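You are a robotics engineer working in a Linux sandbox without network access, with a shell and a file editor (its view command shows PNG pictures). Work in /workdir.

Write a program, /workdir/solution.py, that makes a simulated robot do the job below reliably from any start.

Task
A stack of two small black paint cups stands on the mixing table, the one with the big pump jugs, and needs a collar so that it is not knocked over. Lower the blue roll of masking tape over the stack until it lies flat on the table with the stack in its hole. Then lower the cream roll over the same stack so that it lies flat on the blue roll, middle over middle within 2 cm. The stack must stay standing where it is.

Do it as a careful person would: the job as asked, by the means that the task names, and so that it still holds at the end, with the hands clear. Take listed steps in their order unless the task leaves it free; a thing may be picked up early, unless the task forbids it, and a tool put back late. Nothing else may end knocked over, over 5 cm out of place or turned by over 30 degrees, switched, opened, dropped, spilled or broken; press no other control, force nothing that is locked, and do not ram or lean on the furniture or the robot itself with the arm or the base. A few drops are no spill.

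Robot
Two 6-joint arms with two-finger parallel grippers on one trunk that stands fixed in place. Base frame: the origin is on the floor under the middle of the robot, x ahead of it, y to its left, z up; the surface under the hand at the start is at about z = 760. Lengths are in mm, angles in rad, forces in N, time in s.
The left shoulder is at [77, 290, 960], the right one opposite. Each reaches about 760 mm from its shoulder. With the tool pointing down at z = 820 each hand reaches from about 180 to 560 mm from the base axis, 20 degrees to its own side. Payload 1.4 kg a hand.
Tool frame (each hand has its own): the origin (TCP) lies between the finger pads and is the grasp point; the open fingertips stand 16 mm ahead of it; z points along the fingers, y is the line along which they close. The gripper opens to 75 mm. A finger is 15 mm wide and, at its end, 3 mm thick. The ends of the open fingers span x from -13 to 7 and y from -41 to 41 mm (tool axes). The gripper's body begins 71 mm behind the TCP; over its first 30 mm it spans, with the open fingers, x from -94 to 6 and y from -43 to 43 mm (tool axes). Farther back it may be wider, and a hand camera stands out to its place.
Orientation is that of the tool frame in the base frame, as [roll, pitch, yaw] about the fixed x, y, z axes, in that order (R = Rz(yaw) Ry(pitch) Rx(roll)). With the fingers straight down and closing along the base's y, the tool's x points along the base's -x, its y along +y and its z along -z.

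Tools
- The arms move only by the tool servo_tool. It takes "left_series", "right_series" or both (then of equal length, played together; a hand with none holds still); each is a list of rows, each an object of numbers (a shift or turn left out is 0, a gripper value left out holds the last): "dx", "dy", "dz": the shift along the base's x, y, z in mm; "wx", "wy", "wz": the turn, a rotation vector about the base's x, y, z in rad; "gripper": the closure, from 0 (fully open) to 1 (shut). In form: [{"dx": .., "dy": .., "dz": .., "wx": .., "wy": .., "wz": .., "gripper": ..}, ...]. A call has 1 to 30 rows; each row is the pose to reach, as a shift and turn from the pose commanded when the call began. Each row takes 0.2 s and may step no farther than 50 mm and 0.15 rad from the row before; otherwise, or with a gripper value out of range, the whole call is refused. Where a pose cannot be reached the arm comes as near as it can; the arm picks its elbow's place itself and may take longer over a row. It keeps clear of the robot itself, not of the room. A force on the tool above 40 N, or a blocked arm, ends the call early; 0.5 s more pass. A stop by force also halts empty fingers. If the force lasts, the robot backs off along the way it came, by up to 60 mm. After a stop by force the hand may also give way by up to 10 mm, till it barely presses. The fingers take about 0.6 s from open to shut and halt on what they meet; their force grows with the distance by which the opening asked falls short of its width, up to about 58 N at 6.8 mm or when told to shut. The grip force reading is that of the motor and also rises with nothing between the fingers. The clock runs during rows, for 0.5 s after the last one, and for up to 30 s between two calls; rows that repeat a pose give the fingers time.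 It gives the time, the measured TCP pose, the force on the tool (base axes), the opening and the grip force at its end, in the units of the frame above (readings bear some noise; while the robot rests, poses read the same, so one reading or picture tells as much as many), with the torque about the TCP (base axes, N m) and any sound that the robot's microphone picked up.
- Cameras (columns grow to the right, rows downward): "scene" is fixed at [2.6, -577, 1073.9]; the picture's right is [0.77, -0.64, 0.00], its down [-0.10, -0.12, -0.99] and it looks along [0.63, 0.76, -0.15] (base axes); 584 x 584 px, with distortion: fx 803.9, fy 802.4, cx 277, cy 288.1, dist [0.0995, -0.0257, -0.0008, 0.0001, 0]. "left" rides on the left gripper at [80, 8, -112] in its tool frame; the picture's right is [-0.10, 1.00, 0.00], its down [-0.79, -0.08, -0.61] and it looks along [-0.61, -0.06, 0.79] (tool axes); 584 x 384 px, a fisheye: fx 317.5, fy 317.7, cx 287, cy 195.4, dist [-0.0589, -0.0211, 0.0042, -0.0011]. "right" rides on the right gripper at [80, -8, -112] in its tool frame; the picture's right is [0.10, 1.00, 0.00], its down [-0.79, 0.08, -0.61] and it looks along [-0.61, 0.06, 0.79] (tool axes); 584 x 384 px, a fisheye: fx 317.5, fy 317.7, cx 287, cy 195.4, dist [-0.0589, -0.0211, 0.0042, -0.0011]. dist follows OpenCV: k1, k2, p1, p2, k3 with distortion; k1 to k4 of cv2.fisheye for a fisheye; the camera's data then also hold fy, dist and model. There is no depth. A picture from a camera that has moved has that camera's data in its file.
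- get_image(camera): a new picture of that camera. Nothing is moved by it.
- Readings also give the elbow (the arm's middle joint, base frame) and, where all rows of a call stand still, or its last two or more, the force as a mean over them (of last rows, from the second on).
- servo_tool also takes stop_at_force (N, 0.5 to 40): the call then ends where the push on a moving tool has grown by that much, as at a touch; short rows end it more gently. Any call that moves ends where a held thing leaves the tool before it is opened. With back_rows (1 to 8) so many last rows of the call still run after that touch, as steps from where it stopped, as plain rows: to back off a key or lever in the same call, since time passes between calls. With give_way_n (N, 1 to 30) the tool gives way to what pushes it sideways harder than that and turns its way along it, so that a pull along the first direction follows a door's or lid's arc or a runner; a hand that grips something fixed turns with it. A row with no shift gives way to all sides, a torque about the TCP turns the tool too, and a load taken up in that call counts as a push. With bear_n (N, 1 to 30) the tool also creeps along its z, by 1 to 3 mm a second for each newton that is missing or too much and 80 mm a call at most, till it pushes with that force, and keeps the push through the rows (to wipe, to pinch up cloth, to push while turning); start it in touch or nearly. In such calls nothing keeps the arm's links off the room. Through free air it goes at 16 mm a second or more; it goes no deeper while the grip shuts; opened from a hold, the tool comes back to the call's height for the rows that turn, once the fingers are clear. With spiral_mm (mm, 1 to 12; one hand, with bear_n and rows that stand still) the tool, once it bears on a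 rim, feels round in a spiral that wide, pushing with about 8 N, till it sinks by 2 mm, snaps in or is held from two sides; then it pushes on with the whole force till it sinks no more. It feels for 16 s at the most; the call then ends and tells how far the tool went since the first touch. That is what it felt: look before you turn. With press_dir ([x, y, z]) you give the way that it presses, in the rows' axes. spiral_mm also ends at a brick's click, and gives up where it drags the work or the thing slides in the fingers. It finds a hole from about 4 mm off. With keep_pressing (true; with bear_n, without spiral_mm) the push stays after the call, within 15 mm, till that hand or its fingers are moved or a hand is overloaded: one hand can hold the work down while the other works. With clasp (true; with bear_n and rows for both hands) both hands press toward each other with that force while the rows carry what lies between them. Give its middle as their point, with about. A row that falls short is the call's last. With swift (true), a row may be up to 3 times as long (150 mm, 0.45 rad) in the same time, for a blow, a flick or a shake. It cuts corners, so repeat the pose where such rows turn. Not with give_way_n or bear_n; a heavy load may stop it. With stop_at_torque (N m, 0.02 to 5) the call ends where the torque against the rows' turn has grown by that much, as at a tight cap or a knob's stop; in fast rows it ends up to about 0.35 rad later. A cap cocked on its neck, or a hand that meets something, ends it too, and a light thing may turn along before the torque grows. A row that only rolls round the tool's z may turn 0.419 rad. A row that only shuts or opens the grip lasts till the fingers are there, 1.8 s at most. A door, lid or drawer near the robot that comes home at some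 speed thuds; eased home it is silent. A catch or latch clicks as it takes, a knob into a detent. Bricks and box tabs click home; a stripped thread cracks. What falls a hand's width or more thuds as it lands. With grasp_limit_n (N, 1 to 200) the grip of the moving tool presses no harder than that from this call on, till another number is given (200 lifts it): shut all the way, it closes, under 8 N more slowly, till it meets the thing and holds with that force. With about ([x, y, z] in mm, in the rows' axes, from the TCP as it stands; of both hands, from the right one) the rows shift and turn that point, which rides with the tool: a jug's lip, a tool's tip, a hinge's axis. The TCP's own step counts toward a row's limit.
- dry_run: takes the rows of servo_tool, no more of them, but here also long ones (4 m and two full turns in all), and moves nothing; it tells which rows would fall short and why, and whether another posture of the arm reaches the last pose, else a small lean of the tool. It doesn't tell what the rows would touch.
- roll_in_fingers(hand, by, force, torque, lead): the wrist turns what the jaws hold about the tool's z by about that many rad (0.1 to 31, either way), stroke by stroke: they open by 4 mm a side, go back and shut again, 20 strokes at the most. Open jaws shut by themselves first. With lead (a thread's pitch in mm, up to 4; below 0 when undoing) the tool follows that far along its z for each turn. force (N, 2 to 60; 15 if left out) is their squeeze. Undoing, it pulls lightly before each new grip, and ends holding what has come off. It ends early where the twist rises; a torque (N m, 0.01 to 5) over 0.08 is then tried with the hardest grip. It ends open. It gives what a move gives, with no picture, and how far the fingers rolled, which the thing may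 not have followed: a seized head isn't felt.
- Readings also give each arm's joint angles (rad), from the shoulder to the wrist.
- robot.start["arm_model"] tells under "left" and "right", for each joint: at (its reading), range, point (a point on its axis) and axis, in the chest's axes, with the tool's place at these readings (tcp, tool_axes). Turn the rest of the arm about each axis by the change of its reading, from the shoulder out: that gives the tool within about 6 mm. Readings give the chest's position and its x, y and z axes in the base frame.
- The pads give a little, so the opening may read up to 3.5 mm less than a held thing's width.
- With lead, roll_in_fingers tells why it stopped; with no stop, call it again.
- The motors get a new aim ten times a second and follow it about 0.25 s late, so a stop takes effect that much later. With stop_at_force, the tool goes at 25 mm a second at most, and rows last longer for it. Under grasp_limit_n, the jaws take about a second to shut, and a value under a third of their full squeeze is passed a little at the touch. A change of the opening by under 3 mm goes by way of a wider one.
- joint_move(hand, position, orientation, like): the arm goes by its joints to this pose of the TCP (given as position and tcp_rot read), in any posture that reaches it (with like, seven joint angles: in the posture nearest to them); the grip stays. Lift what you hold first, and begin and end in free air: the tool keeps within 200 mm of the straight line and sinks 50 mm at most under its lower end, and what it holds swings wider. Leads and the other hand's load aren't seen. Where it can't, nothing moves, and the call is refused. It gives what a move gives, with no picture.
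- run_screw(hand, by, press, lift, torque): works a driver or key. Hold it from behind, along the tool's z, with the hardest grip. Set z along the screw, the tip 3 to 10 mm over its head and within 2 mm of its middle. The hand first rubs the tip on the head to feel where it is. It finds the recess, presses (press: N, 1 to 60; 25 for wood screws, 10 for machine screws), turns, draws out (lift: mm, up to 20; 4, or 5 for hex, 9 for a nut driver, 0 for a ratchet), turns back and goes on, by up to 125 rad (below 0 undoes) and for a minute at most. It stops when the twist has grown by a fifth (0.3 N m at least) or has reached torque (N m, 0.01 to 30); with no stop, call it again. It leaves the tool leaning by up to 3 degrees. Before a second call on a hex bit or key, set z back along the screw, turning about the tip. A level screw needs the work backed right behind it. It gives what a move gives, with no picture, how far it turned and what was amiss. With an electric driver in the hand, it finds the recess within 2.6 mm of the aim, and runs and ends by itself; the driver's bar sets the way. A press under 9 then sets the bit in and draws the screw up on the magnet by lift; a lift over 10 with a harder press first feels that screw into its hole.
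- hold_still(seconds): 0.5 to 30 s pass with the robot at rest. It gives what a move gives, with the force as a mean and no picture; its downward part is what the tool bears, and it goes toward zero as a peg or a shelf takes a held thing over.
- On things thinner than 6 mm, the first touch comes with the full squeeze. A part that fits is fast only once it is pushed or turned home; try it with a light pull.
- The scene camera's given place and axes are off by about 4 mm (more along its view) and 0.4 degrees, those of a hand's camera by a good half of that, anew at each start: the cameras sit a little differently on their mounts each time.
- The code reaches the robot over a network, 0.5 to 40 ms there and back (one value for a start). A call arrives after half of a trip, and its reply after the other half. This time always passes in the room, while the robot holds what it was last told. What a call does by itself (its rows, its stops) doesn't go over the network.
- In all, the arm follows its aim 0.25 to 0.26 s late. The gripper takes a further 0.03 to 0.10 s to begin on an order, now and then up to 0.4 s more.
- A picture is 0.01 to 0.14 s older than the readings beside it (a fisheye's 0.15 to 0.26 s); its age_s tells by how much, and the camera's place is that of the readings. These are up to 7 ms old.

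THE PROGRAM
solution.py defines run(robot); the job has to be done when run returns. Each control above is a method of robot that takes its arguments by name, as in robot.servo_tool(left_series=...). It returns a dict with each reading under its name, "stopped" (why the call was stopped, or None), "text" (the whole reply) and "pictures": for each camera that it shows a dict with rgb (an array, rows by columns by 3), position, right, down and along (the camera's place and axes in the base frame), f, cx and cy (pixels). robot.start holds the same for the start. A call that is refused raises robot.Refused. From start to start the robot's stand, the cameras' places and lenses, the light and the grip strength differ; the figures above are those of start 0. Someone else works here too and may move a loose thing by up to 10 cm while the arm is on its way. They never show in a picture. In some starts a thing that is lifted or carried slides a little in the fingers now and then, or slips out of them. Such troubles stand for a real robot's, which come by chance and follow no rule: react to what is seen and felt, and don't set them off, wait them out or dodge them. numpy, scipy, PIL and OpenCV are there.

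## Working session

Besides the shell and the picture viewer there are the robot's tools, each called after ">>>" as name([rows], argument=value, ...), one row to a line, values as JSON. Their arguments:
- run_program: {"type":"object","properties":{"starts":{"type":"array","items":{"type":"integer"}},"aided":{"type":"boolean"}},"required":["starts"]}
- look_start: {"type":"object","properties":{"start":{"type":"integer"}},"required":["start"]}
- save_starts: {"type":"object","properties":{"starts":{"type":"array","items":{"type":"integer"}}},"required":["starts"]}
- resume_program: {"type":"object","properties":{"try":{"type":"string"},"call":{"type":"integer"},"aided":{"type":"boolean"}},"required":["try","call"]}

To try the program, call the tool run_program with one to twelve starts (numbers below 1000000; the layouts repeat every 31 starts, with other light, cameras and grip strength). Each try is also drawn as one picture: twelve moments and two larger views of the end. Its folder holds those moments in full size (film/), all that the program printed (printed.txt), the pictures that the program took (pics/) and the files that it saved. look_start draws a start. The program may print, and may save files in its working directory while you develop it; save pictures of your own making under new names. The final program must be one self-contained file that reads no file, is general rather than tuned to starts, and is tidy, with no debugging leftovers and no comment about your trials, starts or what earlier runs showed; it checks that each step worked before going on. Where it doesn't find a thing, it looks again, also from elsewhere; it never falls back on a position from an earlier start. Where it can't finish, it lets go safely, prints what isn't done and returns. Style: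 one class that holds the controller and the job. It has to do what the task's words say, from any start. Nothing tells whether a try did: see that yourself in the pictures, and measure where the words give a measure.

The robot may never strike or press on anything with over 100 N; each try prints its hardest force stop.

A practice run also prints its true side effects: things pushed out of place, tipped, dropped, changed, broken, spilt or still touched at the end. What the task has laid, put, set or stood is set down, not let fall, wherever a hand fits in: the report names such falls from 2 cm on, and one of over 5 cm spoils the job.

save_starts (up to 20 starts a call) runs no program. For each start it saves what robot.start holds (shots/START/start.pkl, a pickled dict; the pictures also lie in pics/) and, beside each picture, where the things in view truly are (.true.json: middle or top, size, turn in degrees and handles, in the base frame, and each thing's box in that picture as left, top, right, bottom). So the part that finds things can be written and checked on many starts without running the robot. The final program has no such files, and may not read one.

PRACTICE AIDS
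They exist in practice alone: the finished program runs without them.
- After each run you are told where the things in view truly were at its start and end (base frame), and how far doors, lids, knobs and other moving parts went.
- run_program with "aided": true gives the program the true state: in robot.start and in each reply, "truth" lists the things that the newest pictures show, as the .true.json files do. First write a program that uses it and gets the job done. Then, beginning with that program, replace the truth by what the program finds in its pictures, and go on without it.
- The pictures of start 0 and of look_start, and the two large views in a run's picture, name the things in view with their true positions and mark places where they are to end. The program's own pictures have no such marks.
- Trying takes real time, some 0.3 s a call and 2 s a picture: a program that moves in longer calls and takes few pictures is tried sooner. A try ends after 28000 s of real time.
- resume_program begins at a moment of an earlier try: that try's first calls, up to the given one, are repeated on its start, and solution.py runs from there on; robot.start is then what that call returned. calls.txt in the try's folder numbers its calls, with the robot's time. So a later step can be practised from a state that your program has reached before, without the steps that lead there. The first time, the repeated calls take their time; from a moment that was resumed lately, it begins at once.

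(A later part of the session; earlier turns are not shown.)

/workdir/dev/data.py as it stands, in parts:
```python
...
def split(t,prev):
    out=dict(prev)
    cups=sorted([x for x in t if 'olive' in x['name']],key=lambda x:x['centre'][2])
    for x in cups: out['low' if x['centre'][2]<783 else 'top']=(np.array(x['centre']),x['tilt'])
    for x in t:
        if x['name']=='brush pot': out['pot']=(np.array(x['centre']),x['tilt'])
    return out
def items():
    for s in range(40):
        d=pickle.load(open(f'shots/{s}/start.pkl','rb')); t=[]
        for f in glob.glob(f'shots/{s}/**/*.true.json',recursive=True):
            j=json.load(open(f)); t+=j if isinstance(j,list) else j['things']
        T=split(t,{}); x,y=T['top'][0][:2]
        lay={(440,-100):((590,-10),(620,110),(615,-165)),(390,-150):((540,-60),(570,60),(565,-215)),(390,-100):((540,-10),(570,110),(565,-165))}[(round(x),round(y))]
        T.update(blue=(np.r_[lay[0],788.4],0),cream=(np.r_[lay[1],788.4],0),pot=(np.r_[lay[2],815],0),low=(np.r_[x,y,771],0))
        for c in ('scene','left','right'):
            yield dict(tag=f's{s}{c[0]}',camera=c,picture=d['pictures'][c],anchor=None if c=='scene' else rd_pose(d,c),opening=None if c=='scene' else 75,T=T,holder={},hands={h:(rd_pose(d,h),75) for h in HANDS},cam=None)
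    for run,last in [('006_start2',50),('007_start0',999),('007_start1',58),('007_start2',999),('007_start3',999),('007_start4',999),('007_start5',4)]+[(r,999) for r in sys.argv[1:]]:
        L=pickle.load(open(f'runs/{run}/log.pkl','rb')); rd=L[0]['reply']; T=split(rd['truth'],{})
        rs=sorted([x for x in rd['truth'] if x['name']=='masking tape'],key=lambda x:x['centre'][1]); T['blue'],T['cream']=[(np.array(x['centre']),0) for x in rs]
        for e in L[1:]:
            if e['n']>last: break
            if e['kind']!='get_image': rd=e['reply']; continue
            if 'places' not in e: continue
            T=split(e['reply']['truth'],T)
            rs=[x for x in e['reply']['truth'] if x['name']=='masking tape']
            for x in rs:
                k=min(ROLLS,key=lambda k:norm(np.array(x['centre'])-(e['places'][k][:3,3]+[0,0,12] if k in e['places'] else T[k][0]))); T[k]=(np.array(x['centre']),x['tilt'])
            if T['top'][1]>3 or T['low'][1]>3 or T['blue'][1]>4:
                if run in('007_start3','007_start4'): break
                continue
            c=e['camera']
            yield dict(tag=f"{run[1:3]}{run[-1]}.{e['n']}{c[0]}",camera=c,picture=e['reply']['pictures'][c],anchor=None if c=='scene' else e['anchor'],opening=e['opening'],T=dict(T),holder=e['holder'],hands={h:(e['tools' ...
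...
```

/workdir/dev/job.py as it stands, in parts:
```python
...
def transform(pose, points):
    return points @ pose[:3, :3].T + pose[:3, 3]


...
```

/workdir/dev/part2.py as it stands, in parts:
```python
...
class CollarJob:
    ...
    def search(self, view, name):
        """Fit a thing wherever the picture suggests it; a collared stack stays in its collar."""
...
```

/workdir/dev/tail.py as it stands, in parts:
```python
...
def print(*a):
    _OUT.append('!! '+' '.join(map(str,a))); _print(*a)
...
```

```bash
cd /workdir && cat > dev/tr.py <<'E'
"""compact trace with truth: tr.py run [lo hi] [-m]"""
import pickle,sys,re,numpy as np
run=sys.argv[1]; a=[x for x in sys.argv[2:] if x[0]!='-']; lo,hi=(int(a[0]),int(a[1])) if a else (0,9999)
L={e['n']:e for e in pickle.load(open(run+'/log.pkl','rb'))[1:]}
n=0
for line in open(run+'/trace.txt'):
    line=line.rstrip(); m=re.match(r' *(\d+) (\S+)',line)
    if m: n=int(m[1])
    if not lo<=n<=hi: continue
    if m and m[2]=='LOOK':
        t=L[n]['reply'].get('truth') or []
        f=lambda key:' '.join(f"({x['centre'][0]:.0f},{x['centre'][1]:.0f},{x['centre'][2]-(12.4 if key[0]=='m' else 0):.0f}{'' if not x['tilt'] else 't'+str(x['tilt'])})" for x in t if key in x['name'])
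        line=re.sub(r'(\d)\.\d(?=[ \]])',r'\1',re.sub(r'\d+\.\d(?=[ \]])',lambda m:f"{float(m[0]):.0f}",line)).replace('LOOK ','').replace('(0.','(.').replace('/0.','/.')
        if '-p' not in sys.argv: line=re.sub(r' P\[.*','',line)
        print(line,'|T',f('masking'),f('olive')) if t else print(line)
    elif not m or '-m' in sys.argv or re.search(r'\] \S',line.split('F[')[-1]): print(line[:200])
E
python3 dev/tr.py runs/016_start7
```

```text
  2 scene B[541 -60 773]0.3d(.96/1.00) C[574 62 776]0.1d(.94/1.00) S[394 -148 760](.88/1.00) |T (540,-60,776) (570,60,776) (390,-150,796) (390,-150,771)
  3 left B[543 -60 776]0.3d(.65/.84) C[573 60 776]0.2d(.75/1.00) S[394 -151 760](.93/1.00) |T (540,-60,776) (570,60,776) (390,-150,796) (390,-150,771)
  4 right B[542 -58 776]0.3d(.94/1.00) C[572 62 776]0.5d(.85/.84) S[392 -148 760](.84/1.00) |T (540,-60,776) (570,60,776) (390,-150,796) (390,-150,771)
PLAN blue right side 1 head 37 lean 31 cost 0.6
  6 right B[541 -58 776]0.2d(.93/1.00) C[572 62 776]0.4d(.75/.79) s[391 -148 760] |T (540,-60,776) (570,60,776) (390,-150,796) (390,-150,771)
  8 right B[542 -58 776]0.2d(.90/.90) C[572 62 776]0.4d(.76/.75) s[391 -148 760] |T (540,-60,776) (570,60,776) (390,-150,796) (390,-150,771)
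 10 right B[542 -58 776]0.2d(.89/.91) C[572 62 776]0.4d(.77/.67) s[391 -148 760] |T (540,-60,776) (570,60,776) (390,-150,796) (390,-150,771)
 12 right B[542 -58 776]0.2d(.90/.93) C[572 62 776]0.4d(.64/.59) s[391 -148 760] |T (540,-60,776) (570,60,776) (390,-150,796) (390,-150,771)
 14 right B[542 -58 776]0.2d(.84/.89) C[572 62 776]0.4d(.76/.51) s[391 -148 760] |T (540,-60,776) (570,60,776) (390,-150,796) (390,-150,771)
 17 t35.4 r d[4.8 2.7 20.4] -> [506.1, -26.2, 837.3] w0.0 F[-0 -2 1] stopped in row 2 (right hand): the held thing left the tool; the commanded pose is now the measured one
 21 right B[532 -56 776]0.1d(.90/.81) C[572 62 776]0.4d(.72/.86) s[391 -148 760](.22/1.00) |T (530,-57,776) (570,60,776) (390,-150,796) (390,-150,771)
 24 scene B[532 -55 776]0.2d(.99/.95) C[571 62 775]0.4d(.94/1.00) S[391 -148 760](.90/1.00) |T (530,-57,776) (570,60,776) (390,-150,796) (390,-150,771)
 25 left B[532 -55 776]0.3d(.56/.88) C[571 62 775]0.4d(.76/1.00) S[391 -148 760](.94/1.00) |T (530,-57,776) (570,60,776) (390,-150,796) (390,-150,771)
 26 right B[532 -55 776]0.2d(.97/1.00) C[572 62 776]0.4d(.86/.81) S[391 -148 760](.84/1.00) |T (530,-57,776) (570,60,776) (390,-150,796) (390,-150,771)
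PLAN blue right side 1 head 27 lean 31 cost 0.5
 28 right B[532 -55 776]0.2d(.90/1.00) C[571 62 776]0.4d(.76/.78) s[390 -148 760] |T (530,-57,776) (570,60,776) (390,-150,796) (390,-150,771)
 30 right B[532 -55 776]0.2d(.91/.93) C[572 62 776]0.3d(.67/.74) s[390 -147 760] |T (530,-57,776) (570,60,776) (390,-150,796) (390,-150,771)
 32 right B[532 -55 776]0.2d(.92/.91) C[572 62 776]0.4d(.75/.70) s[390 -147 760] |T (530,-57,776) (570,60,776) (390,-150,796) (390,-150,771)
 34 right B[532 -55 776]0.2d(.87/.92) C[572 62 776]0.4d(.68/.57) s[390 -147 760] |T (530,-57,776) (570,60,776) (390,-150,796) (390,-150,771)
 36 right B[532 -55 776]0.2d(.79/.88) C[572 62 776]0.4d(.74/.53) s[390 -147 760] |T (530,-57,776) (570,60,776) (390,-150,796) (390,-150,771)
 39 t70.0 r d[2.6 1.9 17.4] -> [505.1, -20.9, 838.2] w0.0 F[0 -0 1] stopped in row 2 (right hand): the held thing left the tool; the commanded pose is now the measured one
 43 right B[527 -54 776]0.2d(.91/.85) C[572 62 776]0.4d(.70/.88) s[390 -147 760](.19/1.00) |T (526,-57,776) (570,60,776) (390,-150,796) (390,-150,771)
 46 scene B[527 -54 776]0.2d(.99/.95) C[572 63 776]0.3d(.94/1.00) S[391 -147 759](.87/1.00) |T (526,-57,776) (570,60,776) (390,-150,796) (390,-150,771)
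 47 left B[527 -54 776]0.1d(.67/.90) C[571 62 776]0.3d(.74/1.00) S[390 -148 759](.94/1.00) |T (526,-57,776) (570,60,776) (390,-150,796) (390,-150,771)
 48 right B[527 -54 776]0.2d(.96/1.00) C[571 63 776]0.4d(.87/.83) S[390 -147 759](.80/1.00) |T (526,-57,776) (570,60,776) (390,-150,796) (390,-150,771)
PLAN blue right side 1 head 28 lean 31 cost 0.6
 50 right B[527 -54 776]0.2d(.93/1.00) C[571 63 776]0.3d(.74/.79) s[389 -147 759] |T (526,-57,776) (570,60,776) (390,-150,796) (390,-150,771)
 52 right B[527 -54 776]0.2d(.92/.92) C[571 63 776]0.3d(.72/.75) s[389 -147 759] |T (526,-57,776) (570,60,776) (390,-150,796) (390,-150,771)
 54 right B[527 -54 776]0.2d(.91/.91) C[571 63 776]0.3d(.70/.67) s[389 -147 759] |T (526,-57,776) (570,60,776) (390,-150,796) (390,-150,771)
 56 right B[527 -54 776]0.2d(.88/.93) C[571 63 776]0.3d(.68/.57) s[389 -147 759] |T (526,-57,776) (570,60,776) (390,-150,796) (390,-150,771)
 58 right B[527 -54 776]0.2d(.82/.88) C[571 63 776]0.4d(.73/.53) s[389 -147 759] |T (526,-57,776) (570,60,776) (390,-150,796) (390,-150,771)
 62 right B*[526 -54 828]2.6d(.78/.83) C[571 63 776]0.4d(.60/.56) s[390 -147 759] |T (526,-56,828t3) (570,60,776) (390,-150,796) (390,-150,771)
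 64 right B*[415 -231 835]1.3d(.70/.84) c[571 63 776]0.3d(.60/.31) S[390 -147 759](.74/.90) |T (416,-233,835t1) (570,60,776) (390,-150,796) (390,-150,771)
 66 right B*[383 -151 834]1.4d(.71/.84) c[571 63 776]0.3d(.68/.21) s[390 -147 759](.50/.36) |T (383,-153,833t1) (570,60,776) (390,-150,796) (390,-150,771)
 67 left B*[382 -150 832]1.8d(.64/1.00) C[572 63 776]0.3d(.71/1.00) S[389 -147 759](.94/.89) |T (383,-153,833t1) (570,60,776) (390,-150,796) (390,-150,771)
 68 scene B*[382 -150 832]1.8d(.95/1.00) C[571 63 776]0.3d(.93/1.00) S[389 -147 759](.85/.76) |T (383,-153,833t1) (570,60,776) (390,-150,796) (390,-150,771)
LINEUP head 35 cost 1.0
 70 right B*[390 -144 828]0.3d(.66/.84) c[571 63 776]0.3d(.66/.19) s[389 -147 759](.76/.40) |T (390,-147,829t1) (570,60,776) (390,-150,796) (390,-150,771)
 72 right B*[388 -145 820]0.2d(.71/.83) c[571 63 776]0.3d(.74/.18) s[389 -147 759](.75/.23) |T (388,-149,821t1) (570,60,776) (390,-150,796) (390,-150,771)
 74 right B*[387 -145 809]0.1d(.76/.82) c[571 63 776]0.3d(.73/.20) s[389 -147 759](.84/.21) |T (388,-149,810) (570,60,776) (390,-150,796) (390,-150,771)
 76 right B*[388 -145 801]0.2d(.69/.79) c[571 63 776]0.3d(.69/.19) s[389 -147 759](.95/.23) |T (388,-149,802) (570,60,776) (390,-150,796) (390,-150,771)
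 78 right B*[387 -146 793]0.3d(.78/.73) c[571 63 776]0.3d(.74/.19) s[389 -147 759](.83/.32) |T (387,-150,794) (570,60,776) (390,-150,796) (390,-150,771)
 80 right B*[388 -146 783]0.3d(.78/.74) c[571 63 776]0.3d(.71/.19) S[389 -147 759](.70/.47) |T (388,-149,785t1) (570,60,776) (390,-150,796) (390,-150,771)
 82 right B*[387 -146 774]0.2d(.79/.60) c[571 63 776]0.3d S[389 -146 759](.70/.57) |T (388,-149,776t1) (570,60,776) (390,-150,796) (390,-150,771)
 84 right B*[386 -144 765]0.5d(.85/.57) c[571 63 776]0.3d S[389 -146 759](.75/.78) |T (387,-148,766t1) (570,60,776) (390,-150,796) (390,-150,771)
 86 right B*[385 -144 760]0.3d(.82/.60) c[571 63 776]0.3d S[389 -146 759](.74/.80) |T (385,-148,761) (570,60,776) (390,-150,796) (390,-150,771)
 93 right B[385 -143 760]0.5d(.85/.54) c[572 63 776]0.3d(.73/.34) S[394 -151 759](.72/1.00) |T (386,-147,760) (570,60,776) (393,-154,796) (390,-150,771)
 96 scene B[385 -143 759]0.5d(.95/.79) C[572 63 776]0.3d(.96/1.00) S[394 -151 759](.77/1.00) |T (386,-147,760) (570,60,776) (393,-154,796) (390,-150,771)
 97 left B[385 -144 759]0.4d(.94/.80) C[572 63 776]0.3d(.67/1.00) S[394 -151 759](.95/1.00) |T (386,-147,760) (570,60,776) (393,-154,796) (390,-150,771)
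 98 right B[385 -143 759]0.1d(.86/.77) C[572 63 776]0.3d(.86/.96) S[393 -151 760](.68/1.00) |T (386,-147,760) (570,60,776) (393,-154,796) (390,-150,771)
PLAN cream left side -1 head -25 lean 31 cost 0.1
100 left B[385 -144 759]0.2d(.68/.58) C[572 63 776]0.3d(.77/.98) S[393 -151 759](.92/.94) |T (386,-147,760) (570,60,776) (393,-154,796) (390,-150,771)
102 left b[386 -144 759]0.2d C[572 63 776]0.3d(.85/.90) s[393 -151 759] |T (386,-147,760) (570,60,776) (393,-154,796) (390,-150,771)
104 left b[385 -144 759]0.2d C[572 63 776]0.3d(.78/.93) s[393 -151 759] |T (386,-147,760) (570,60,776) (393,-154,796) (390,-150,771)
106 left b[385 -144 759]0.2d C[572 63 776]0.3d(.74/.93) s[393 -151 759] |T (386,-147,760) (570,60,776) (393,-154,796) (390,-150,771)
108 left b[385 -144 759]0.2d C[572 63 776]0.3d(.81/.88) s[393 -151 759] |T (386,-147,760) (570,60,776) (393,-154,796) (390,-150,771)
112 left b[385 -144 759]0.2d C*[578 60 844]1.8d(.89/.80) s[393 -151 759] |T (386,-147,760) (577,56,844t2) (393,-154,796) (390,-150,771)
114 left B[385 -144 759]0.2d(.90/.55) C*[442 -68 815]1.0d(.92/.82) S[393 -152 759](.85/.83) |T (386,-147,760) (442,-71,816t1) (393,-154,796) (390,-150,771)
116 left b[385 -144 759]0.2d(.85/.40) C*[389 -149 837]0.8d(.88/.82) s[393 -152 759](.47/.25) |T (386,-147,760) (391,-151,837t1) (393,-154,796) (390,-150,771)
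117 right B[385 -144 759]0.1d(.87/.72) c*[389 -149 837]0.8d(.55/1.00) S[393 -152 760](.70/.62) |T (386,-147,760) (391,-151,837t1) (393,-154,796) (390,-150,771)
118 scene B[385 -144 759]0.2d(.97/.73) C*[390 -148 836]0.9d(.78/1.00) S[393 -151 759](.81/.66) |T (386,-147,760) (391,-151,837t1) (393,-154,796) (390,-150,771)
LINEUP head -54 cost 0.0
120 left B[385 -144 759]0.2d(.85/.42) C*[390 -148 826]1.5d(.87/.82) s[393 -152 759] |T (386,-147,760) (390,-151,827t2) (393,-154,796) (390,-150,771)
122 left B[385 -144 759]0.2d(.83/.40) C*[392 -152 817]0.3d(.87/.82) s[393 -151 759](.92/.19) |T (386,-147,760) (393,-155,818t1) (393,-154,796) (390,-150,771)
124 left B[385 -144 759]0.3d(.83/.38) C*[392 -152 811]0.3d(.90/.82) s[393 -152 759](1.00/.23) |T (386,-147,760) (393,-156,812) (393,-154,796) (390,-150,771)
126 left B[385 -144 759]0.3d(.87/.35) C*[392 -152 803]0.4d(.92/.82) s[393 -152 759](1.00/.31) |T (386,-147,760) (393,-156,804) (393,-154,796) (390,-150,771)
128 left B[385 -144 759]0.3d(.75/.35) C*[392 -152 793]0.5d(.90/.72) s[393 -151 759](.86/.44) |T (386,-147,760) (393,-156,794) (393,-154,796) (390,-150,771)
130 left b[385 -144 759]0.3d(.84/.29) C*[389 -154 785]0.2d(.94/.73) S[393 -151 759](.77/.76) |T (386,-147,760) (391,-157,786) (393,-154,796) (390,-150,771)
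138 left b[384 -144 759]0.3d C[389 -153 786]0.4d(.96/.78) S[392 -149 759](.75/.94) |T (386,-147,760) (390,-158,785) (393,-154,796) (390,-150,771)
140 scene B[384 -144 759]0.3d(.92/.34) C[390 -154 785]0.2d(.92/.92) s[392 -149 759](.50/.50) |T (386,-147,760) (390,-158,785) (393,-154,796) (390,-150,771)
141 left b[384 -144 759]0.4d(.29/1.00) C[390 -154 785]0.2d(.99/.47) s[392 -150 759](.44/1.00) |T (386,-147,760) (390,-158,785) (393,-154,796) (390,-150,771)
142 right B[385 -144 759]0.4d(.72/.32) C[389 -155 784]0.5d(.75/.90) s[391 -150 759](.56/.91) |T (386,-147,760) (390,-158,785) (393,-154,796)
!! Done: both rolls lie round the stack.
```

View /workdir/runs/016_start7/film.png

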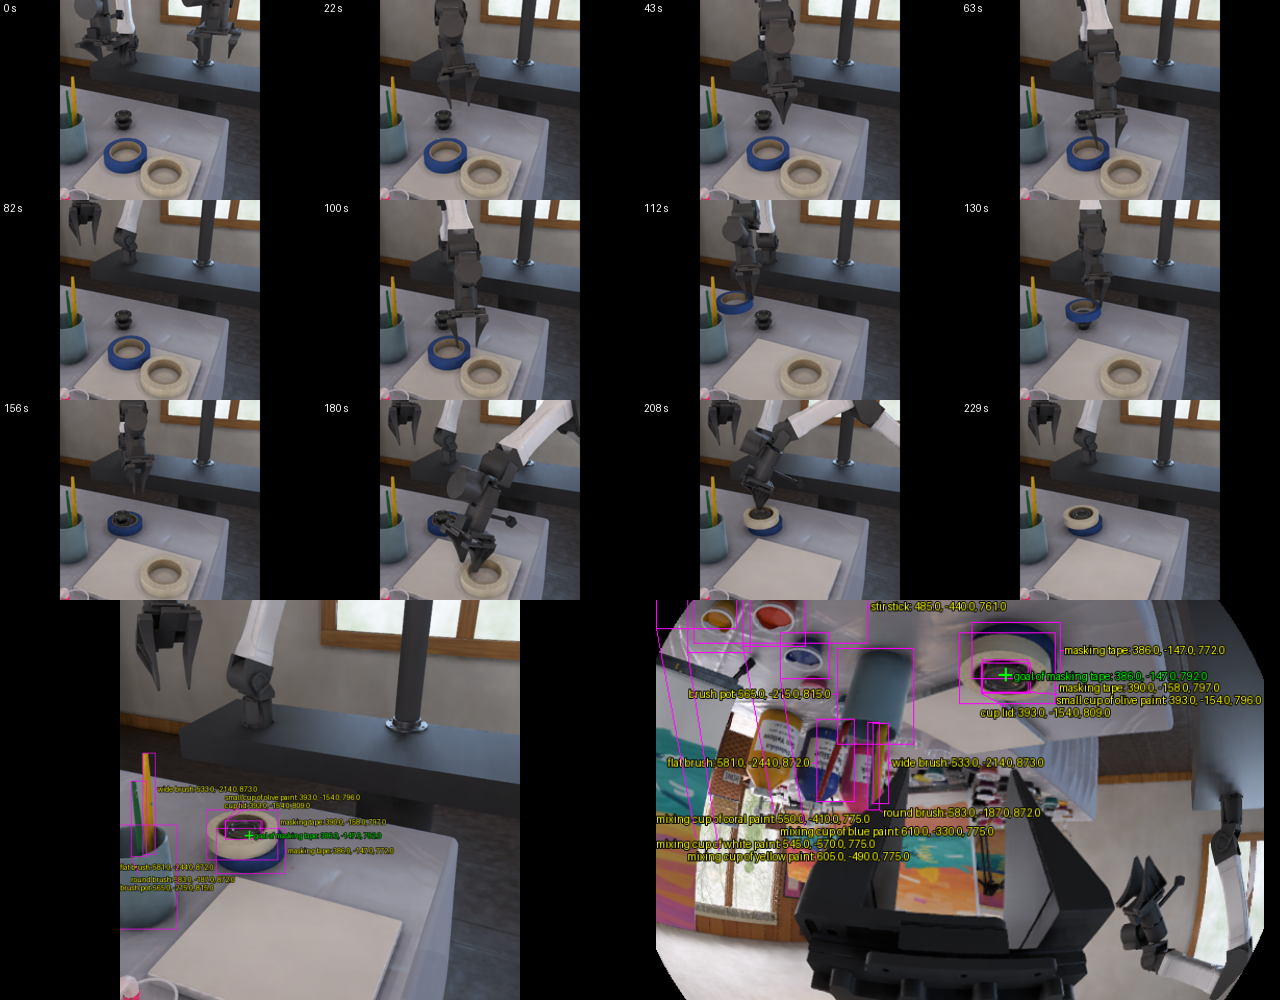

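```bash
cd /workdir && python3 dev/tr.py runs/016_start7 13 20 -m | cut -c1-170; python3 dev/tr.py runs/016_start7 35 41 -m| cut -c1-170;  python3 dev/tr.py runs/016_start7 57 62 -m| cut -c1-170; python3 - <<'E'
import pickle
L={e['n']:e for e in pickle.load(open('runs/016_start7/log.pkl','rb'))[1:]}
for n in (15,16,17,37,38,39,59,60,61):
    r=L[n]['reply']; print(n,r['right_gripper_force'],r['right_grip_width'],r['right_moment'],[ (x['centre'],x['tilt']) for x in r.get('truth',[]) if 'mask' in x['name']][:1], [l for l in r['text'].split('\n') if 'ound' in l])
E
python3 dev/tr.py runs/016_start8 1 75 | cut -c1-200
```

```text
 13 t30.9 r d[-0.3 -0.5 -15.4] -> [510.9, -21.8, 802.7] w46.1 F[-1 -0 2]
 14 right B[542 -58 776]0.2d(.84/.89) C[572 62 776]0.4d(.76/.51) s[391 -148 760] |T (540,-60,776) (570,60,776) (390,-150,796) (390,-150,771)
 15 t32.7 r d[0.0 0.0 0.0] -> [511.9, -22.4, 801.8] w17.9 F[-1 -1 1]
 16 t34.6 r d[0.0 0.0 54.2] -> [505.0, -26.3, 835.6] w0.0 F[2 1 -2]
 17 t35.4 r d[4.8 2.7 20.4] -> [506.1, -26.2, 837.3] w0.0 F[-0 -2 1] stopped in row 2 (right hand): the held thing left the tool; the commanded pose is now the measured o
 18 t36.5 r d[0.0 0.0 19.0] -> [501.7, -29.3, 842.5] w0.0 F[1 -1 -2]
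 19 t37.7 r d[3.1 2.2 13.8] -> [507.0, -25.9, 860.0] w0.0 F[2 0 -2]
 20 t39.0 r d[0.0 0.0 25.0] -> [507.7, -25.3, 882.6] w0.0 F[0 0 -2]
 35 t65.4 r d[-0.6 -0.5 -13.5] -> [509.3, -17.3, 802.8] w45.8 F[0 0 2]
 36 right B[532 -55 776]0.2d(.79/.88) C[572 62 776]0.4d(.74/.53) s[390 -147 760] |T (530,-57,776) (570,60,776) (390,-150,796) (390,-150,771)
 37 t67.3 r d[0.0 0.0 0.0] -> [508.9, -18.4, 801.1] w17.8 F[-2 -1 1]
 38 t69.2 r d[0.0 0.0 54.2] -> [505.1, -21.2, 837.9] w0.0 F[1 1 -2]
 39 t70.0 r d[2.6 1.9 17.4] -> [505.1, -20.9, 838.2] w0.0 F[0 -0 1] stopped in row 2 (right hand): the held thing left the tool; the commanded pose is now the measured on
 40 t71.1 r d[0.0 0.0 17.1] -> [501.9, -23.2, 842.3] w0.0 F[1 0 -3]
 41 t72.2 r d[2.2 1.6 13.0] -> [505.0, -21.4, 857.8] w0.0 F[-1 -1 -2]
 57 t102.3 r d[-1.3 -0.2 -13.3] -> [505.5, -17.2, 803.2] w45.6 F[3 2 2]
 58 right B[527 -54 776]0.2d(.82/.88) C[571 63 776]0.4d(.73/.53) s[389 -147 759] |T (526,-57,776) (570,60,776) (390,-150,796) (390,-150,771)
 59 t104.2 r d[0.0 0.0 0.0] -> [504.4, -18.1, 801.4] w16.2 F[-2 0 1]
 60 t106.1 r d[0.0 0.0 54.3] -> [498.7, -21.9, 834.4] w16.2 F[-2 -2 -3]
 61 t107.5 r d[4.0 2.6 21.3] -> [502.4, -18.8, 853.7] w16.2 F[-4 -2 -3]
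 62 right B*[526 -54 828]2.6d(.78/.83) C[571 63 776]0.4d(.60/.56) s[390 -147 759] |T (526,-56,828t3) (570,60,776) (390,-150,796) (390,-150,771)
15 53.6 17.9 [-0.05, 0.03, -0.01] [([542.0, -57.0, 789.0], 0)] []
16 39.9 0.0 [-0.01, -0.01, -0.02] [([530.0, -57.0, 788.0], 0)] []
17 39.9 0.0 [-0.06, 0.09, 0.02] [([530.0, -57.0, 788.0], 0)] []
37 53.8 17.8 [-0.09, 0.06, -0.03] [([532.0, -56.0, 789.0], 0)] []
38 40.8 0.0 [0.03, -0.06, -0.03] [([526.0, -57.0, 788.0], 0)] []
39 41.4 0.0 [0.04, 0.01, 0.04] [([526.0, -57.0, 788.0], 0)] []
59 53.6 16.2 [-0.01, 0.01, -0.02] [([528.0, -55.0, 789.0], 0)] []
60 53.6 16.2 [0.04, -0.05, -0.02] [([522.0, -59.0, 820.0], 3)] []
61 54.1 16.2 [0.08, -0.03, 0.02] [([526.0, -56.0, 840.0], 3)] []
  2 scene B[536 -12 771]0.4d(.78/1.00) C[570 109 773]0.2d(.95/1.00) S[398 -98 760](.71/1.00) |T (540,-10,776) (570,110,776) (390,-100,796) (390,-100,771)
  3 left B[538 -11 776]0.4d(.64/.90) C[569 109 776]0.3d(.67/1.00) S[388 -101 760](.96/1.00) |T (540,-10,776) (570,110,776) (390,-100,796) (390,-100,771)
  4 right B[540 -11 776]0.2d(.90/1.00) C[570 110 776]0.4d(.79/.59) S[388 -101 760](.92/1.00) |T (540,-10,776) (570,110,776) (390,-100,796) (390,-100,771)
PLAN blue right side 1 head 31 lean 31 cost 0.3
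  6 right B[542 -8 777]0.5d(.92/.97) C[572 112 778]0.4d(.67/.75) s[391 -99 760] |T (540,-10,776) (570,110,776) (390,-100,796) (390,-100,771)
  8 right B[542 -8 777]0.5d(.90/.90) C[572 112 778]0.4d(.77/.80) s[391 -99 760] |T (540,-10,776) (570,110,776) (390,-100,796) (390,-100,771)
 10 right B[542 -8 777]0.5d(.87/.91) C[571 112 778]0.4d(.76/.71) s[391 -99 760] |T (540,-10,776) (570,110,776) (390,-100,796) (390,-100,771)
 12 right B[542 -8 777]0.5d(.85/.92) C[571 112 778]0.4d(.72/.60) s[391 -99 760] |T (540,-10,776) (570,110,776) (390,-100,796) (390,-100,771)
 14 right B[542 -8 777]0.5d(.75/.88) C[571 112 778]0.4d(.74/.53) s[391 -99 760] |T (540,-10,776) (570,110,776) (390,-100,796) (390,-100,771)
 18 right B*[539 -5 835]1.8d(.75/.86) C[572 112 778]0.4d(.61/.61) s[392 -99 760] |T (538,-6,835t2) (570,110,776) (390,-100,796) (390,-100,771)
 19 t40.4 r d[-92.8 -100.7 -8.6] -> [417.4, -48.5, 873.7] w0.0 F[-3 -2 -0] stopped in row 11 (right hand): the held thing left the tool; the commanded pose is now the measured one
LINEUP failed
 22 right B[486 -60 770]12.9d(.95/.95) c[572 113 778]0.4d(.72/.45) s[392 -99 760](.95/.28) |T (481,-61,773t13) (570,110,776) (390,-100,796) (390,-100,771)
 25 scene B[484 -57 772]13.0d(.98/1.00) C[572 112 778]0.5d(.93/1.00) S[391 -98 760](.67/.98) |T (481,-61,773t13) (570,110,776) (390,-100,796) (390,-100,771)
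 26 left B[484 -57 772]12.8d(.76/1.00) C[572 113 777]0.5d(.66/1.00) S[391 -99 760](.92/1.00) |T (481,-61,773t13) (570,110,776) (390,-100,796) (390,-100,771)
 27 right B[486 -56 773]13.4d(.92/.84) C[573 114 778]0.6d(.75/.75) S[393 -97 760](.64/1.00) |T (481,-61,773t13) (570,110,776) (390,-100,796) (390,-100,771)
PLAN blue right side 1 head 10 lean 31 cost 1.7
 29 right B[490 -54 773]13.6d(.93/.93) C[576 116 779]0.6d(.77/.91) s[397 -96 759](.75/.32) |T (481,-61,773t13) (570,110,776) (390,-100,796) (390,-100,771)
 31 right B[490 -54 773]13.6d(.97/.86) C[576 116 779]0.6d(.71/.87) s[397 -96 759](1.00/.18) |T (481,-61,773t13) (570,110,776) (390,-100,796) (390,-100,771)
 33 right B[490 -54 773]13.6d(.94/.85) C[576 116 779]0.6d(.64/.80) s[397 -96 759](.93/.19) |T (481,-61,773t13) (570,110,776) (390,-100,796) (390,-100,771)
 35 right B[490 -54 773]13.7d(.92/.88) C[576 115 779]0.7d(.66/.74) s[397 -96 759](.86/.26) |T (481,-61,773t13) (570,110,776) (390,-100,796) (390,-100,771)
 37 right B[490 -55 773]13.7d(.79/.78) C[576 115 778]0.7d(.61/.64) s[397 -97 759](.82/.43) |T (481,-61,773t13) (570,110,776) (390,-100,796) (390,-100,771)
 39 right B[490 -55 773]13.7d(.75/.73) C[576 115 778]0.7d(.65/.59) S[397 -97 759](.86/.47) |T (481,-61,773t13) (570,110,776) (390,-100,796) (390,-100,771)
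 43 right B*[488 -55 831]11.6d(.84/.82) C[576 115 778]0.7d(.73/1.00) s[397 -97 759] |T (479,-60,831t11) (570,110,776) (390,-100,796) (390,-100,771)
 45 right B*[428 -171 834]2.0d(.72/.82) c[577 116 779]0.7d(.50/.26) S[398 -97 759](.75/.76) |T (419,-179,835t3) (570,110,776) (390,-100,796) (390,-100,771)
 47 right B*[393 -100 834]0.7d(.75/.82) c[577 116 779]0.7d(.58/.19) s[398 -97 759](.45/.59) |T (387,-113,835t1) (570,110,776) (390,-100,796) (390,-100,771)
 48 left B*[392 -104 837]1.4d(.65/1.00) C[576 116 779]0.7d(.59/1.00) S[397 -97 759](.92/1.00) |T (387,-113,835t1) (570,110,776) (390,-100,796) (390,-100,771)
 49 scene B*[393 -109 835]1.3d(.77/1.00) C[576 116 779]0.7d(.89/1.00) S[396 -96 759](.73/.88) |T (387,-113,835t1) (570,110,776) (390,-100,796) (390,-100,771)
LINEUP head 41 cost 1.1
 51 right B*[395 -98 828]0.7d(.80/.82) c[576 116 779]0.7d(.57/.20) s[396 -96 759](.50/.28) |T (390,-103,828) (570,110,776) (390,-100,796) (390,-100,771)
 53 right B*[399 -94 824]1.0d(.76/.82) c[576 116 779]0.7d(.68/.20) s[396 -96 759](.46/.32) |T (393,-100,823) (570,110,776) (390,-100,796) (390,-100,771)
 55 right B*[396 -95 814]0.5d(.80/.82) c[576 116 779]0.7d(.76/.20) s[396 -96 759](.94/.20) |T (390,-101,813t1) (570,110,776) (390,-100,796) (390,-100,771)
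 57 right B*[395 -95 806]0.2d(.75/.82) c[576 116 779]0.7d(.73/.20) s[397 -96 759](1.00/.23) |T (390,-101,806t1) (570,110,776) (390,-100,796) (390,-100,771)
 59 right B*[395 -96 797]0.3d(.77/.73) c[576 116 779]0.7d s[397 -96 759](.68/.24) |T (390,-102,796t1) (570,110,776) (390,-100,796) (390,-100,771)
 61 right B*[396 -96 788]0.3d(.78/.72) c[576 116 779]0.7d s[397 -97 759](.86/.33) |T (390,-100,787t1) (570,110,776) (390,-100,796) (390,-100,771)
 63 right B*[395 -98 778]0.4d(.71/.73) c[576 116 779]0.7d S[397 -96 759](.73/.52) |T (390,-101,778t1) (570,110,776) (390,-100,796) (390,-100,771)
 65 right B*[393 -96 769]0.3d(.76/.58) c[576 116 779]0.8d S[396 -96 759](.71/.65) |T (388,-99,769t1) (570,110,776) (390,-100,796) (390,-100,771)
 67 right B*[393 -94 761]0.5d(.76/.60) c[576 116 779]0.7d S[396 -96 759](.68/.69) |T (388,-97,761t1) (570,110,776) (390,-100,796) (390,-100,771)
 74 right B[393 -92 761]1.2d(.74/.59) c[577 115 779]0.8d(.76/.38) S[401 -103 759](.59/1.00) |T (388,-97,760) (570,110,776) (395,-105,796) (390,-100,771)
```

```bash
cd /workdir && cat > dev/t13.py <<'E'
import sys; sys.path.insert(0,'dev')
from job import *
import pickle
np.set_printoptions(precision=1,suppress=True,linewidth=200)
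for run in sys.argv[1:]:
    L=pickle.load(open(f'runs/{run}/log.pkl','rb')); prev=None; print(run)
    for e in L[1:]:
        if e['kind']!='get_image': rd=e['reply']; continue
        if not e['holder']: prev=None; continue
        (roll,h),=e['holder'].items()
        t=min([x for x in e['reply']['truth'] if x['name']=='masking tape'],key=lambda x:norm(np.array(x['centre'])-e['places'][roll][:3,3]))
        if e['camera']==h:
            if prev is not None:
                pe,pt,q0=prev; pred=lambda A:transform(A@pe['poses'][h]@pe['poses'][roll],np.array([0,0,12.4]))
                d=pred(e['anchor'])-pred(A0); err=np.array(t['centre'])-pt-d; dq=np.array(rd[h+'_joint angles'])-q0
                if norm(err)>2.2 or norm(d)>30: print(' ',e['n'],roll,h,'moved',d,'err',err,'dq',np.round(dq[[0,1,3,4,5,6]]*57.3,1),'inhand',(e['poses'][roll]-pe['poses'][roll])[:3,3])
            A0=e['anchor']
        prev=(e,np.array(t['centre']),np.array(rd[h+'_joint angles']))
E
python3 dev/t13.py 016_start6 016_start7 016_start8 007_start0 007_start1 007_start2 007_start3 007_start4; python3 dev/tr.py runs/016_start6 18 50 | cut -c1-200
```

```text
016_start6
  20 blue right moved [-124.  -177.   -22.1] err [-0.   2.   2.1] dq [-11.9 -42.3  75.5 -31.5  -0.3  -0.8] inhand [0.5 0.2 0.1]
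  22 blue right moved [-34.5  78.7   3.3] err [ 1.5 -3.7 -0.3] dq [13.7 -0.2  0.  -1.8  7.2 11.3] inhand [-0.  -0.   0.1]
  70 cream left moved [-138.2 -131.   -13.5] err [-0.8  6.   0.5] dq [ 19.  -14.4  28.3 -14.   -0.1   1. ] inhand [ 0.1  0.1 -0.1]
  72 cream left moved [-42.2 -82.1  11.6] err [2.2 2.1 0.4] dq [ 10.2   5.7 -12.    5.2   5.9   8.3] inhand [ 0.3 -0.1 -0. ]
016_start7
  64 blue right moved [-111.2 -178.1    4.6] err [1.2 1.1 2.4] dq [-18.8 -38.2  55.9 -17.8 -13.  -22.1] inhand [0.1 0.5 0.3]
  66 blue right moved [-32.5  80.6  -1. ] err [-0.5 -0.6 -1. ] dq [16.4  0.2  0.3 -1.7  7.6 14.2] inhand [-0.  -0.2  0.1]
  114 cream left moved [-134.6 -133.8  -19.8] err [-0.4  6.8 -8.2] dq [ 19.1 -10.4  23.1 -12.1  -4.3  -7.5] inhand [1.2 0.3 5.7]
  116 cream left moved [-53.6 -80.7  21.9] err [ 2.6  0.7 -0.9] dq [ 10.4   8.3 -19.9  11.6   5.1   8.1] inhand [0.1 0.1 0. ]
016_start8
  45 blue right moved [ -54.1 -119.8    1. ] err [-5.9  0.8  3. ] dq [-16.1 -19.7  21.5   9.2 -25.6 -40.6] inhand [0.1 0.5 0.5]
  47 blue right moved [-35.   71.2   0.3] err [ 3.  -5.2 -0.3] dq [15.3  1.3 -1.4 -0.8  9.3 11.9] inhand [-0.1 -0.2  0.1]
  99 cream left moved [-128.2 -137.4   -6.3] err [-1.8  8.4 -1.7] dq [ 19.1 -12.6  23.3 -11.5  -6.2  -8.4] inhand [-0.2  0.   0.5]
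  101 cream left moved [-47.2 -81.9  11.7] err [ 2.2  0.9 -0.7] dq [ 11.1   5.6 -11.7   4.9   6.    8.9] inhand [-0.4  0.3  0.1]
007_start0
  20 blue right moved [-197.8  -15.3  -21.3] err [7.8 3.3 0.3] dq [ 16.9 -35.7  67.9 -31.8  23.2  41.9] inhand [ 0.2 -0.5 -0. ]
  22 blue right moved [ 14.3 -32.7   0.1] err [-1.3  1.7  0.9] dq [-4.5 -3.1  5.  -3.2 -1.5 -3.2] inhand [ 0.  -0.1 -0.1]
  24 blue right moved [ 21.9 -40.5  -2.2] err [-0.9  1.5  0.2] dq [-6.2 -1.1  2.5 -1.5 -2.  -5. ] inhand [ 0.1 -0.1 -0.1]
  70 cream left moved [-243.4 -273.5   -6.2] err [ 1.4  2.5 -5.8] dq [40.  -3.2  8.1 -6.3 17.2 27.3] inhand [-0.1  0.2  0.1]
  72 cream left moved [25.3 27.5 -5.8] err [-2.3 -1.5  0.8] dq [-3.7 -2.2  5.2 -2.6 -1.5 -3.4] inhand [ 0.2 -0.1 -0.1]
  74 cream left moved [32.2 34.   0.3] err [-1.2  0.   0.7] dq [-5.2 -2.7  4.9 -2.6 -2.9 -4.4] inhand [ 0.  -0.3  0.1]
007_start1
  20 blue right moved [-179.    -0.6   -4.4] err [-3.   2.6 -0.6] dq [ 15.2 -29.3  48.4 -18.4  10.1  25.1] inhand [ 0.3  0.1 -0.3]
  22 blue right moved [  8.4 -45.   -1.4] err [-0.4  1.   1.4] dq [-6.  -5.2  7.8 -3.8 -1.9 -5.7] inhand [ 0.  -0.1 -0.3]
  24 blue right moved [ 20.1 -41.1  -1.8] err [ 1.9 -0.9  0.8] dq [-7.9 -1.5  2.5 -1.6 -3.2 -7.1] inhand [ 0.2 -0.  -0. ]
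  162 blue right moved [ 198.  -199.4   -1.3] err [-1.  -4.6  1.3] dq [-35.8  26.9 -39.2   7.9   2.5   7.5] inhand [0.6 0.1 0.1]
  164 blue right moved [  0.7 -40.3   0.5] err [ 0.3 -0.7 -0.5] dq [-4.9  0.   0.1 -0.5 -1.2 -3.3] inhand [ 0.3 -0.3 -0.1]
  166 blue right moved [ -8.5 -38.5  -5.1] err [ 0.5 -0.5  0.1] dq [-4.8 -0.2  1.4 -0.8 -1.8 -3.7] inhand [0.1 0.2 0.2]
007_start2
  20 blue right moved [-190.4  -23.3  -10. ] err [ 3.4 -2.7  1. ] dq [ 15.7 -32.5  54.7 -20.8   8.1  14.1] inhand [-0.1 -0.1 -0.3]
  22 blue right moved [ 14.  -18.5   0. ] err [-2.   2.5 -0. ] dq [-3.8 -1.4  2.1 -1.7 -2.  -3.1] inhand [ 0.2  0.1 -0. ]
  24 blue right moved [ 22.  -37.1   4.3] err [-1.   1.1  0.7] dq [-6.9 -2.7  2.6 -0.7 -3.2 -5.1] inhand [-0.1  0.3 -0. ]
  72 cream left moved [-110.1 -155.8   -1.3] err [ 0.1 -0.2 -0.7] dq [19.9 -3.   5.8 -3.1 -4.5 -9.1] inhand [ 0.2  0.4 -0. ]
  74 cream left moved [-29.  -25.1 -11.6] err [ 0.  -0.9 -1.4] dq [ 4.1 -0.3  3.4 -2.6  0.9  3.1] inhand [ 0.   0.  -0.2]
  76 cream left moved [-33.9 -29.9   1.5] err [-0.1 -0.1 -0.5] dq [ 5.4 -1.8  2.9 -1.9  2.6  4.7] inhand [-0.   0.2  0. ]
007_start3
  22 blue left moved [-217.1 -153.1   -6. ] err [ 8.1  4.1 -2. ] dq [30.  -8.2 16.9 -9.3 20.7 26.7] inhand [-0.   0.2 -0.2]
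  24 blue left moved [ 24.   23.9 -13.7] err [-4.  -1.9 -1.3] dq [-3.8 -0.4  3.6 -2.3 -2.4 -2.8] inhand [ 0.5 -0.1  0.1]
  26 blue left moved [35.8 32.1  5. ] err [-0.8 -1.1  1. ] dq [-5.7 -2.7  3.5 -1.9 -3.9 -4.1] inhand [-0.1 -0.2 -0.1]
  108 blue right moved [ 134.9 -162.1   14.3] err [-2.9  3.1  1.7] dq [-22.7  21.7 -39.7  19.8   5.    6.8] inhand [-0.3  0.2  1. ]
  110 blue right moved [  3.6 -41.5  -4.1] err [-0.6  1.5 -0.9] dq [-4.6  0.   1.  -1.  -1.5 -4.4] inhand [-0.   0.   0.3]
  112 blue right moved [ -7.1 -48.6  -6.6] err [ 0.1 -0.4 -1.4] dq [-5.5 -0.7  2.7 -1.1 -2.1 -4.5] inhand [-0.3  0.1  0.2]
007_start4
  22 blue right moved [-186.6   -8.3   -1.8] err [-1.4  1.3  0.8] dq [ 17.1 -28.4  45.1 -15.3  13.8  24.9] inhand [ 0.4  0.1 -0.2]
  24 blue right moved [ 18.6 -36.    1. ] err [-0.6  2.   1. ] dq [-6.8 -2.4  2.8 -1.  -3.2 -5.1] inhand [-0.1  0.1 -0.1]
  26 blue right moved [ 18.2 -40.5   1. ] err [-0.2  0.5  0. ] dq [-7.6 -2.3  2.5 -0.9 -3.8 -6.7] inhand [-0.1 -0.  -0.1]
 18 right B*[588 -6 852]0.6d(.79/.81) c[616 112 778]0.5d(.40/.75) s[437 -100 760] |T (591,-7,851t1) (620,110,776) (440,-100,796) (440,-100,771)
 20 right B*[464 -182 831]2.2d(.75/.81) c[616 112 778]0.5d(.47/.28) S[436 -100 760](.76/.78) |T (467,-182,831t2) (620,110,776) (440,-100,796) (440,-100,771)
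 22 right B*[430 -103 834]1.3d(.75/.81) c[616 112 778]0.5d(.72/.21) s[436 -100 760](.59/.41) |T (434,-107,834t1) (620,110,776) (440,-100,796) (440,-100,771)
 23 left B*[429 -105 835]1.8d(.57/1.00) C[616 112 777]0.5d(.69/1.00) S[436 -102 760](.84/.90) |T (434,-107,834t1) (620,110,776) (440,-100,796) (440,-100,771)
 24 scene B*[429 -106 834]1.1d(.67/1.00) C[616 111 778]0.6d(.91/1.00) S[436 -100 760](.61/.86) |T (434,-107,834t1) (620,110,776) (440,-100,796) (440,-100,771)
LINEUP head 38 cost 0.6
 26 right B*[434 -101 827]0.3d(.73/.81) c[616 111 778]0.6d(.77/.19) s[436 -100 760](.67/.28) |T (439,-102,828t1) (620,110,776) (440,-100,796) (440,-100,771)
 28 right B*[437 -98 822]0.2d(.75/.81) c[616 111 778]0.6d(.78/.17) s[436 -100 760](.67/.28) |T (442,-99,822) (620,110,776) (440,-100,796) (440,-100,771)
 30 right B*[436 -98 812]0.3d(.81/.82) c[616 111 778]0.6d(.91/.19) s[436 -100 760](.83/.20) |T (441,-99,813) (620,110,776) (440,-100,796) (440,-100,771)
 32 right B*[435 -99 803]0.3d(.74/.81) c[616 111 778]0.6d(.75/.17) s[436 -100 760](1.00/.22) |T (440,-100,804) (620,110,776) (440,-100,796) (440,-100,771)
 34 right B*[434 -99 794]0.2d(.81/.72) c[616 111 778]0.6d(.60/.19) s[436 -100 760](.83/.32) |T (439,-100,794) (620,110,776) (440,-100,796) (440,-100,771)
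 36 right B*[434 -100 785]0.1d(.78/.73) c[616 111 778]0.6d s[436 -100 760](.78/.43) |T (440,-101,785t1) (620,110,776) (440,-100,796) (440,-100,771)
 38 right B*[433 -102 776]0.2d(.80/.59) c[616 111 778]0.6d S[436 -100 760](.72/.60) |T (439,-101,776t1) (620,110,776) (440,-100,796) (440,-100,771)
 40 right B*[432 -98 768]0.2d(.85/.55) c[616 111 778]0.6d S[436 -100 760](.75/.76) |T (437,-98,768t1) (620,110,776) (440,-100,796) (440,-100,771)
 42 right B*[433 -96 761]0.5d(.84/.57) c[616 111 778]0.6d S[436 -100 760](.69/.83) |T (437,-95,761t1) (620,110,776) (440,-100,796) (440,-100,771)
 49 right B[433 -95 761]0.5d(.81/.54) c[618 111 778]0.6d(.77/.32) S[440 -104 760](.65/1.00) |T (437,-95,760) (620,110,776) (443,-103,796) (440,-100,771)
```

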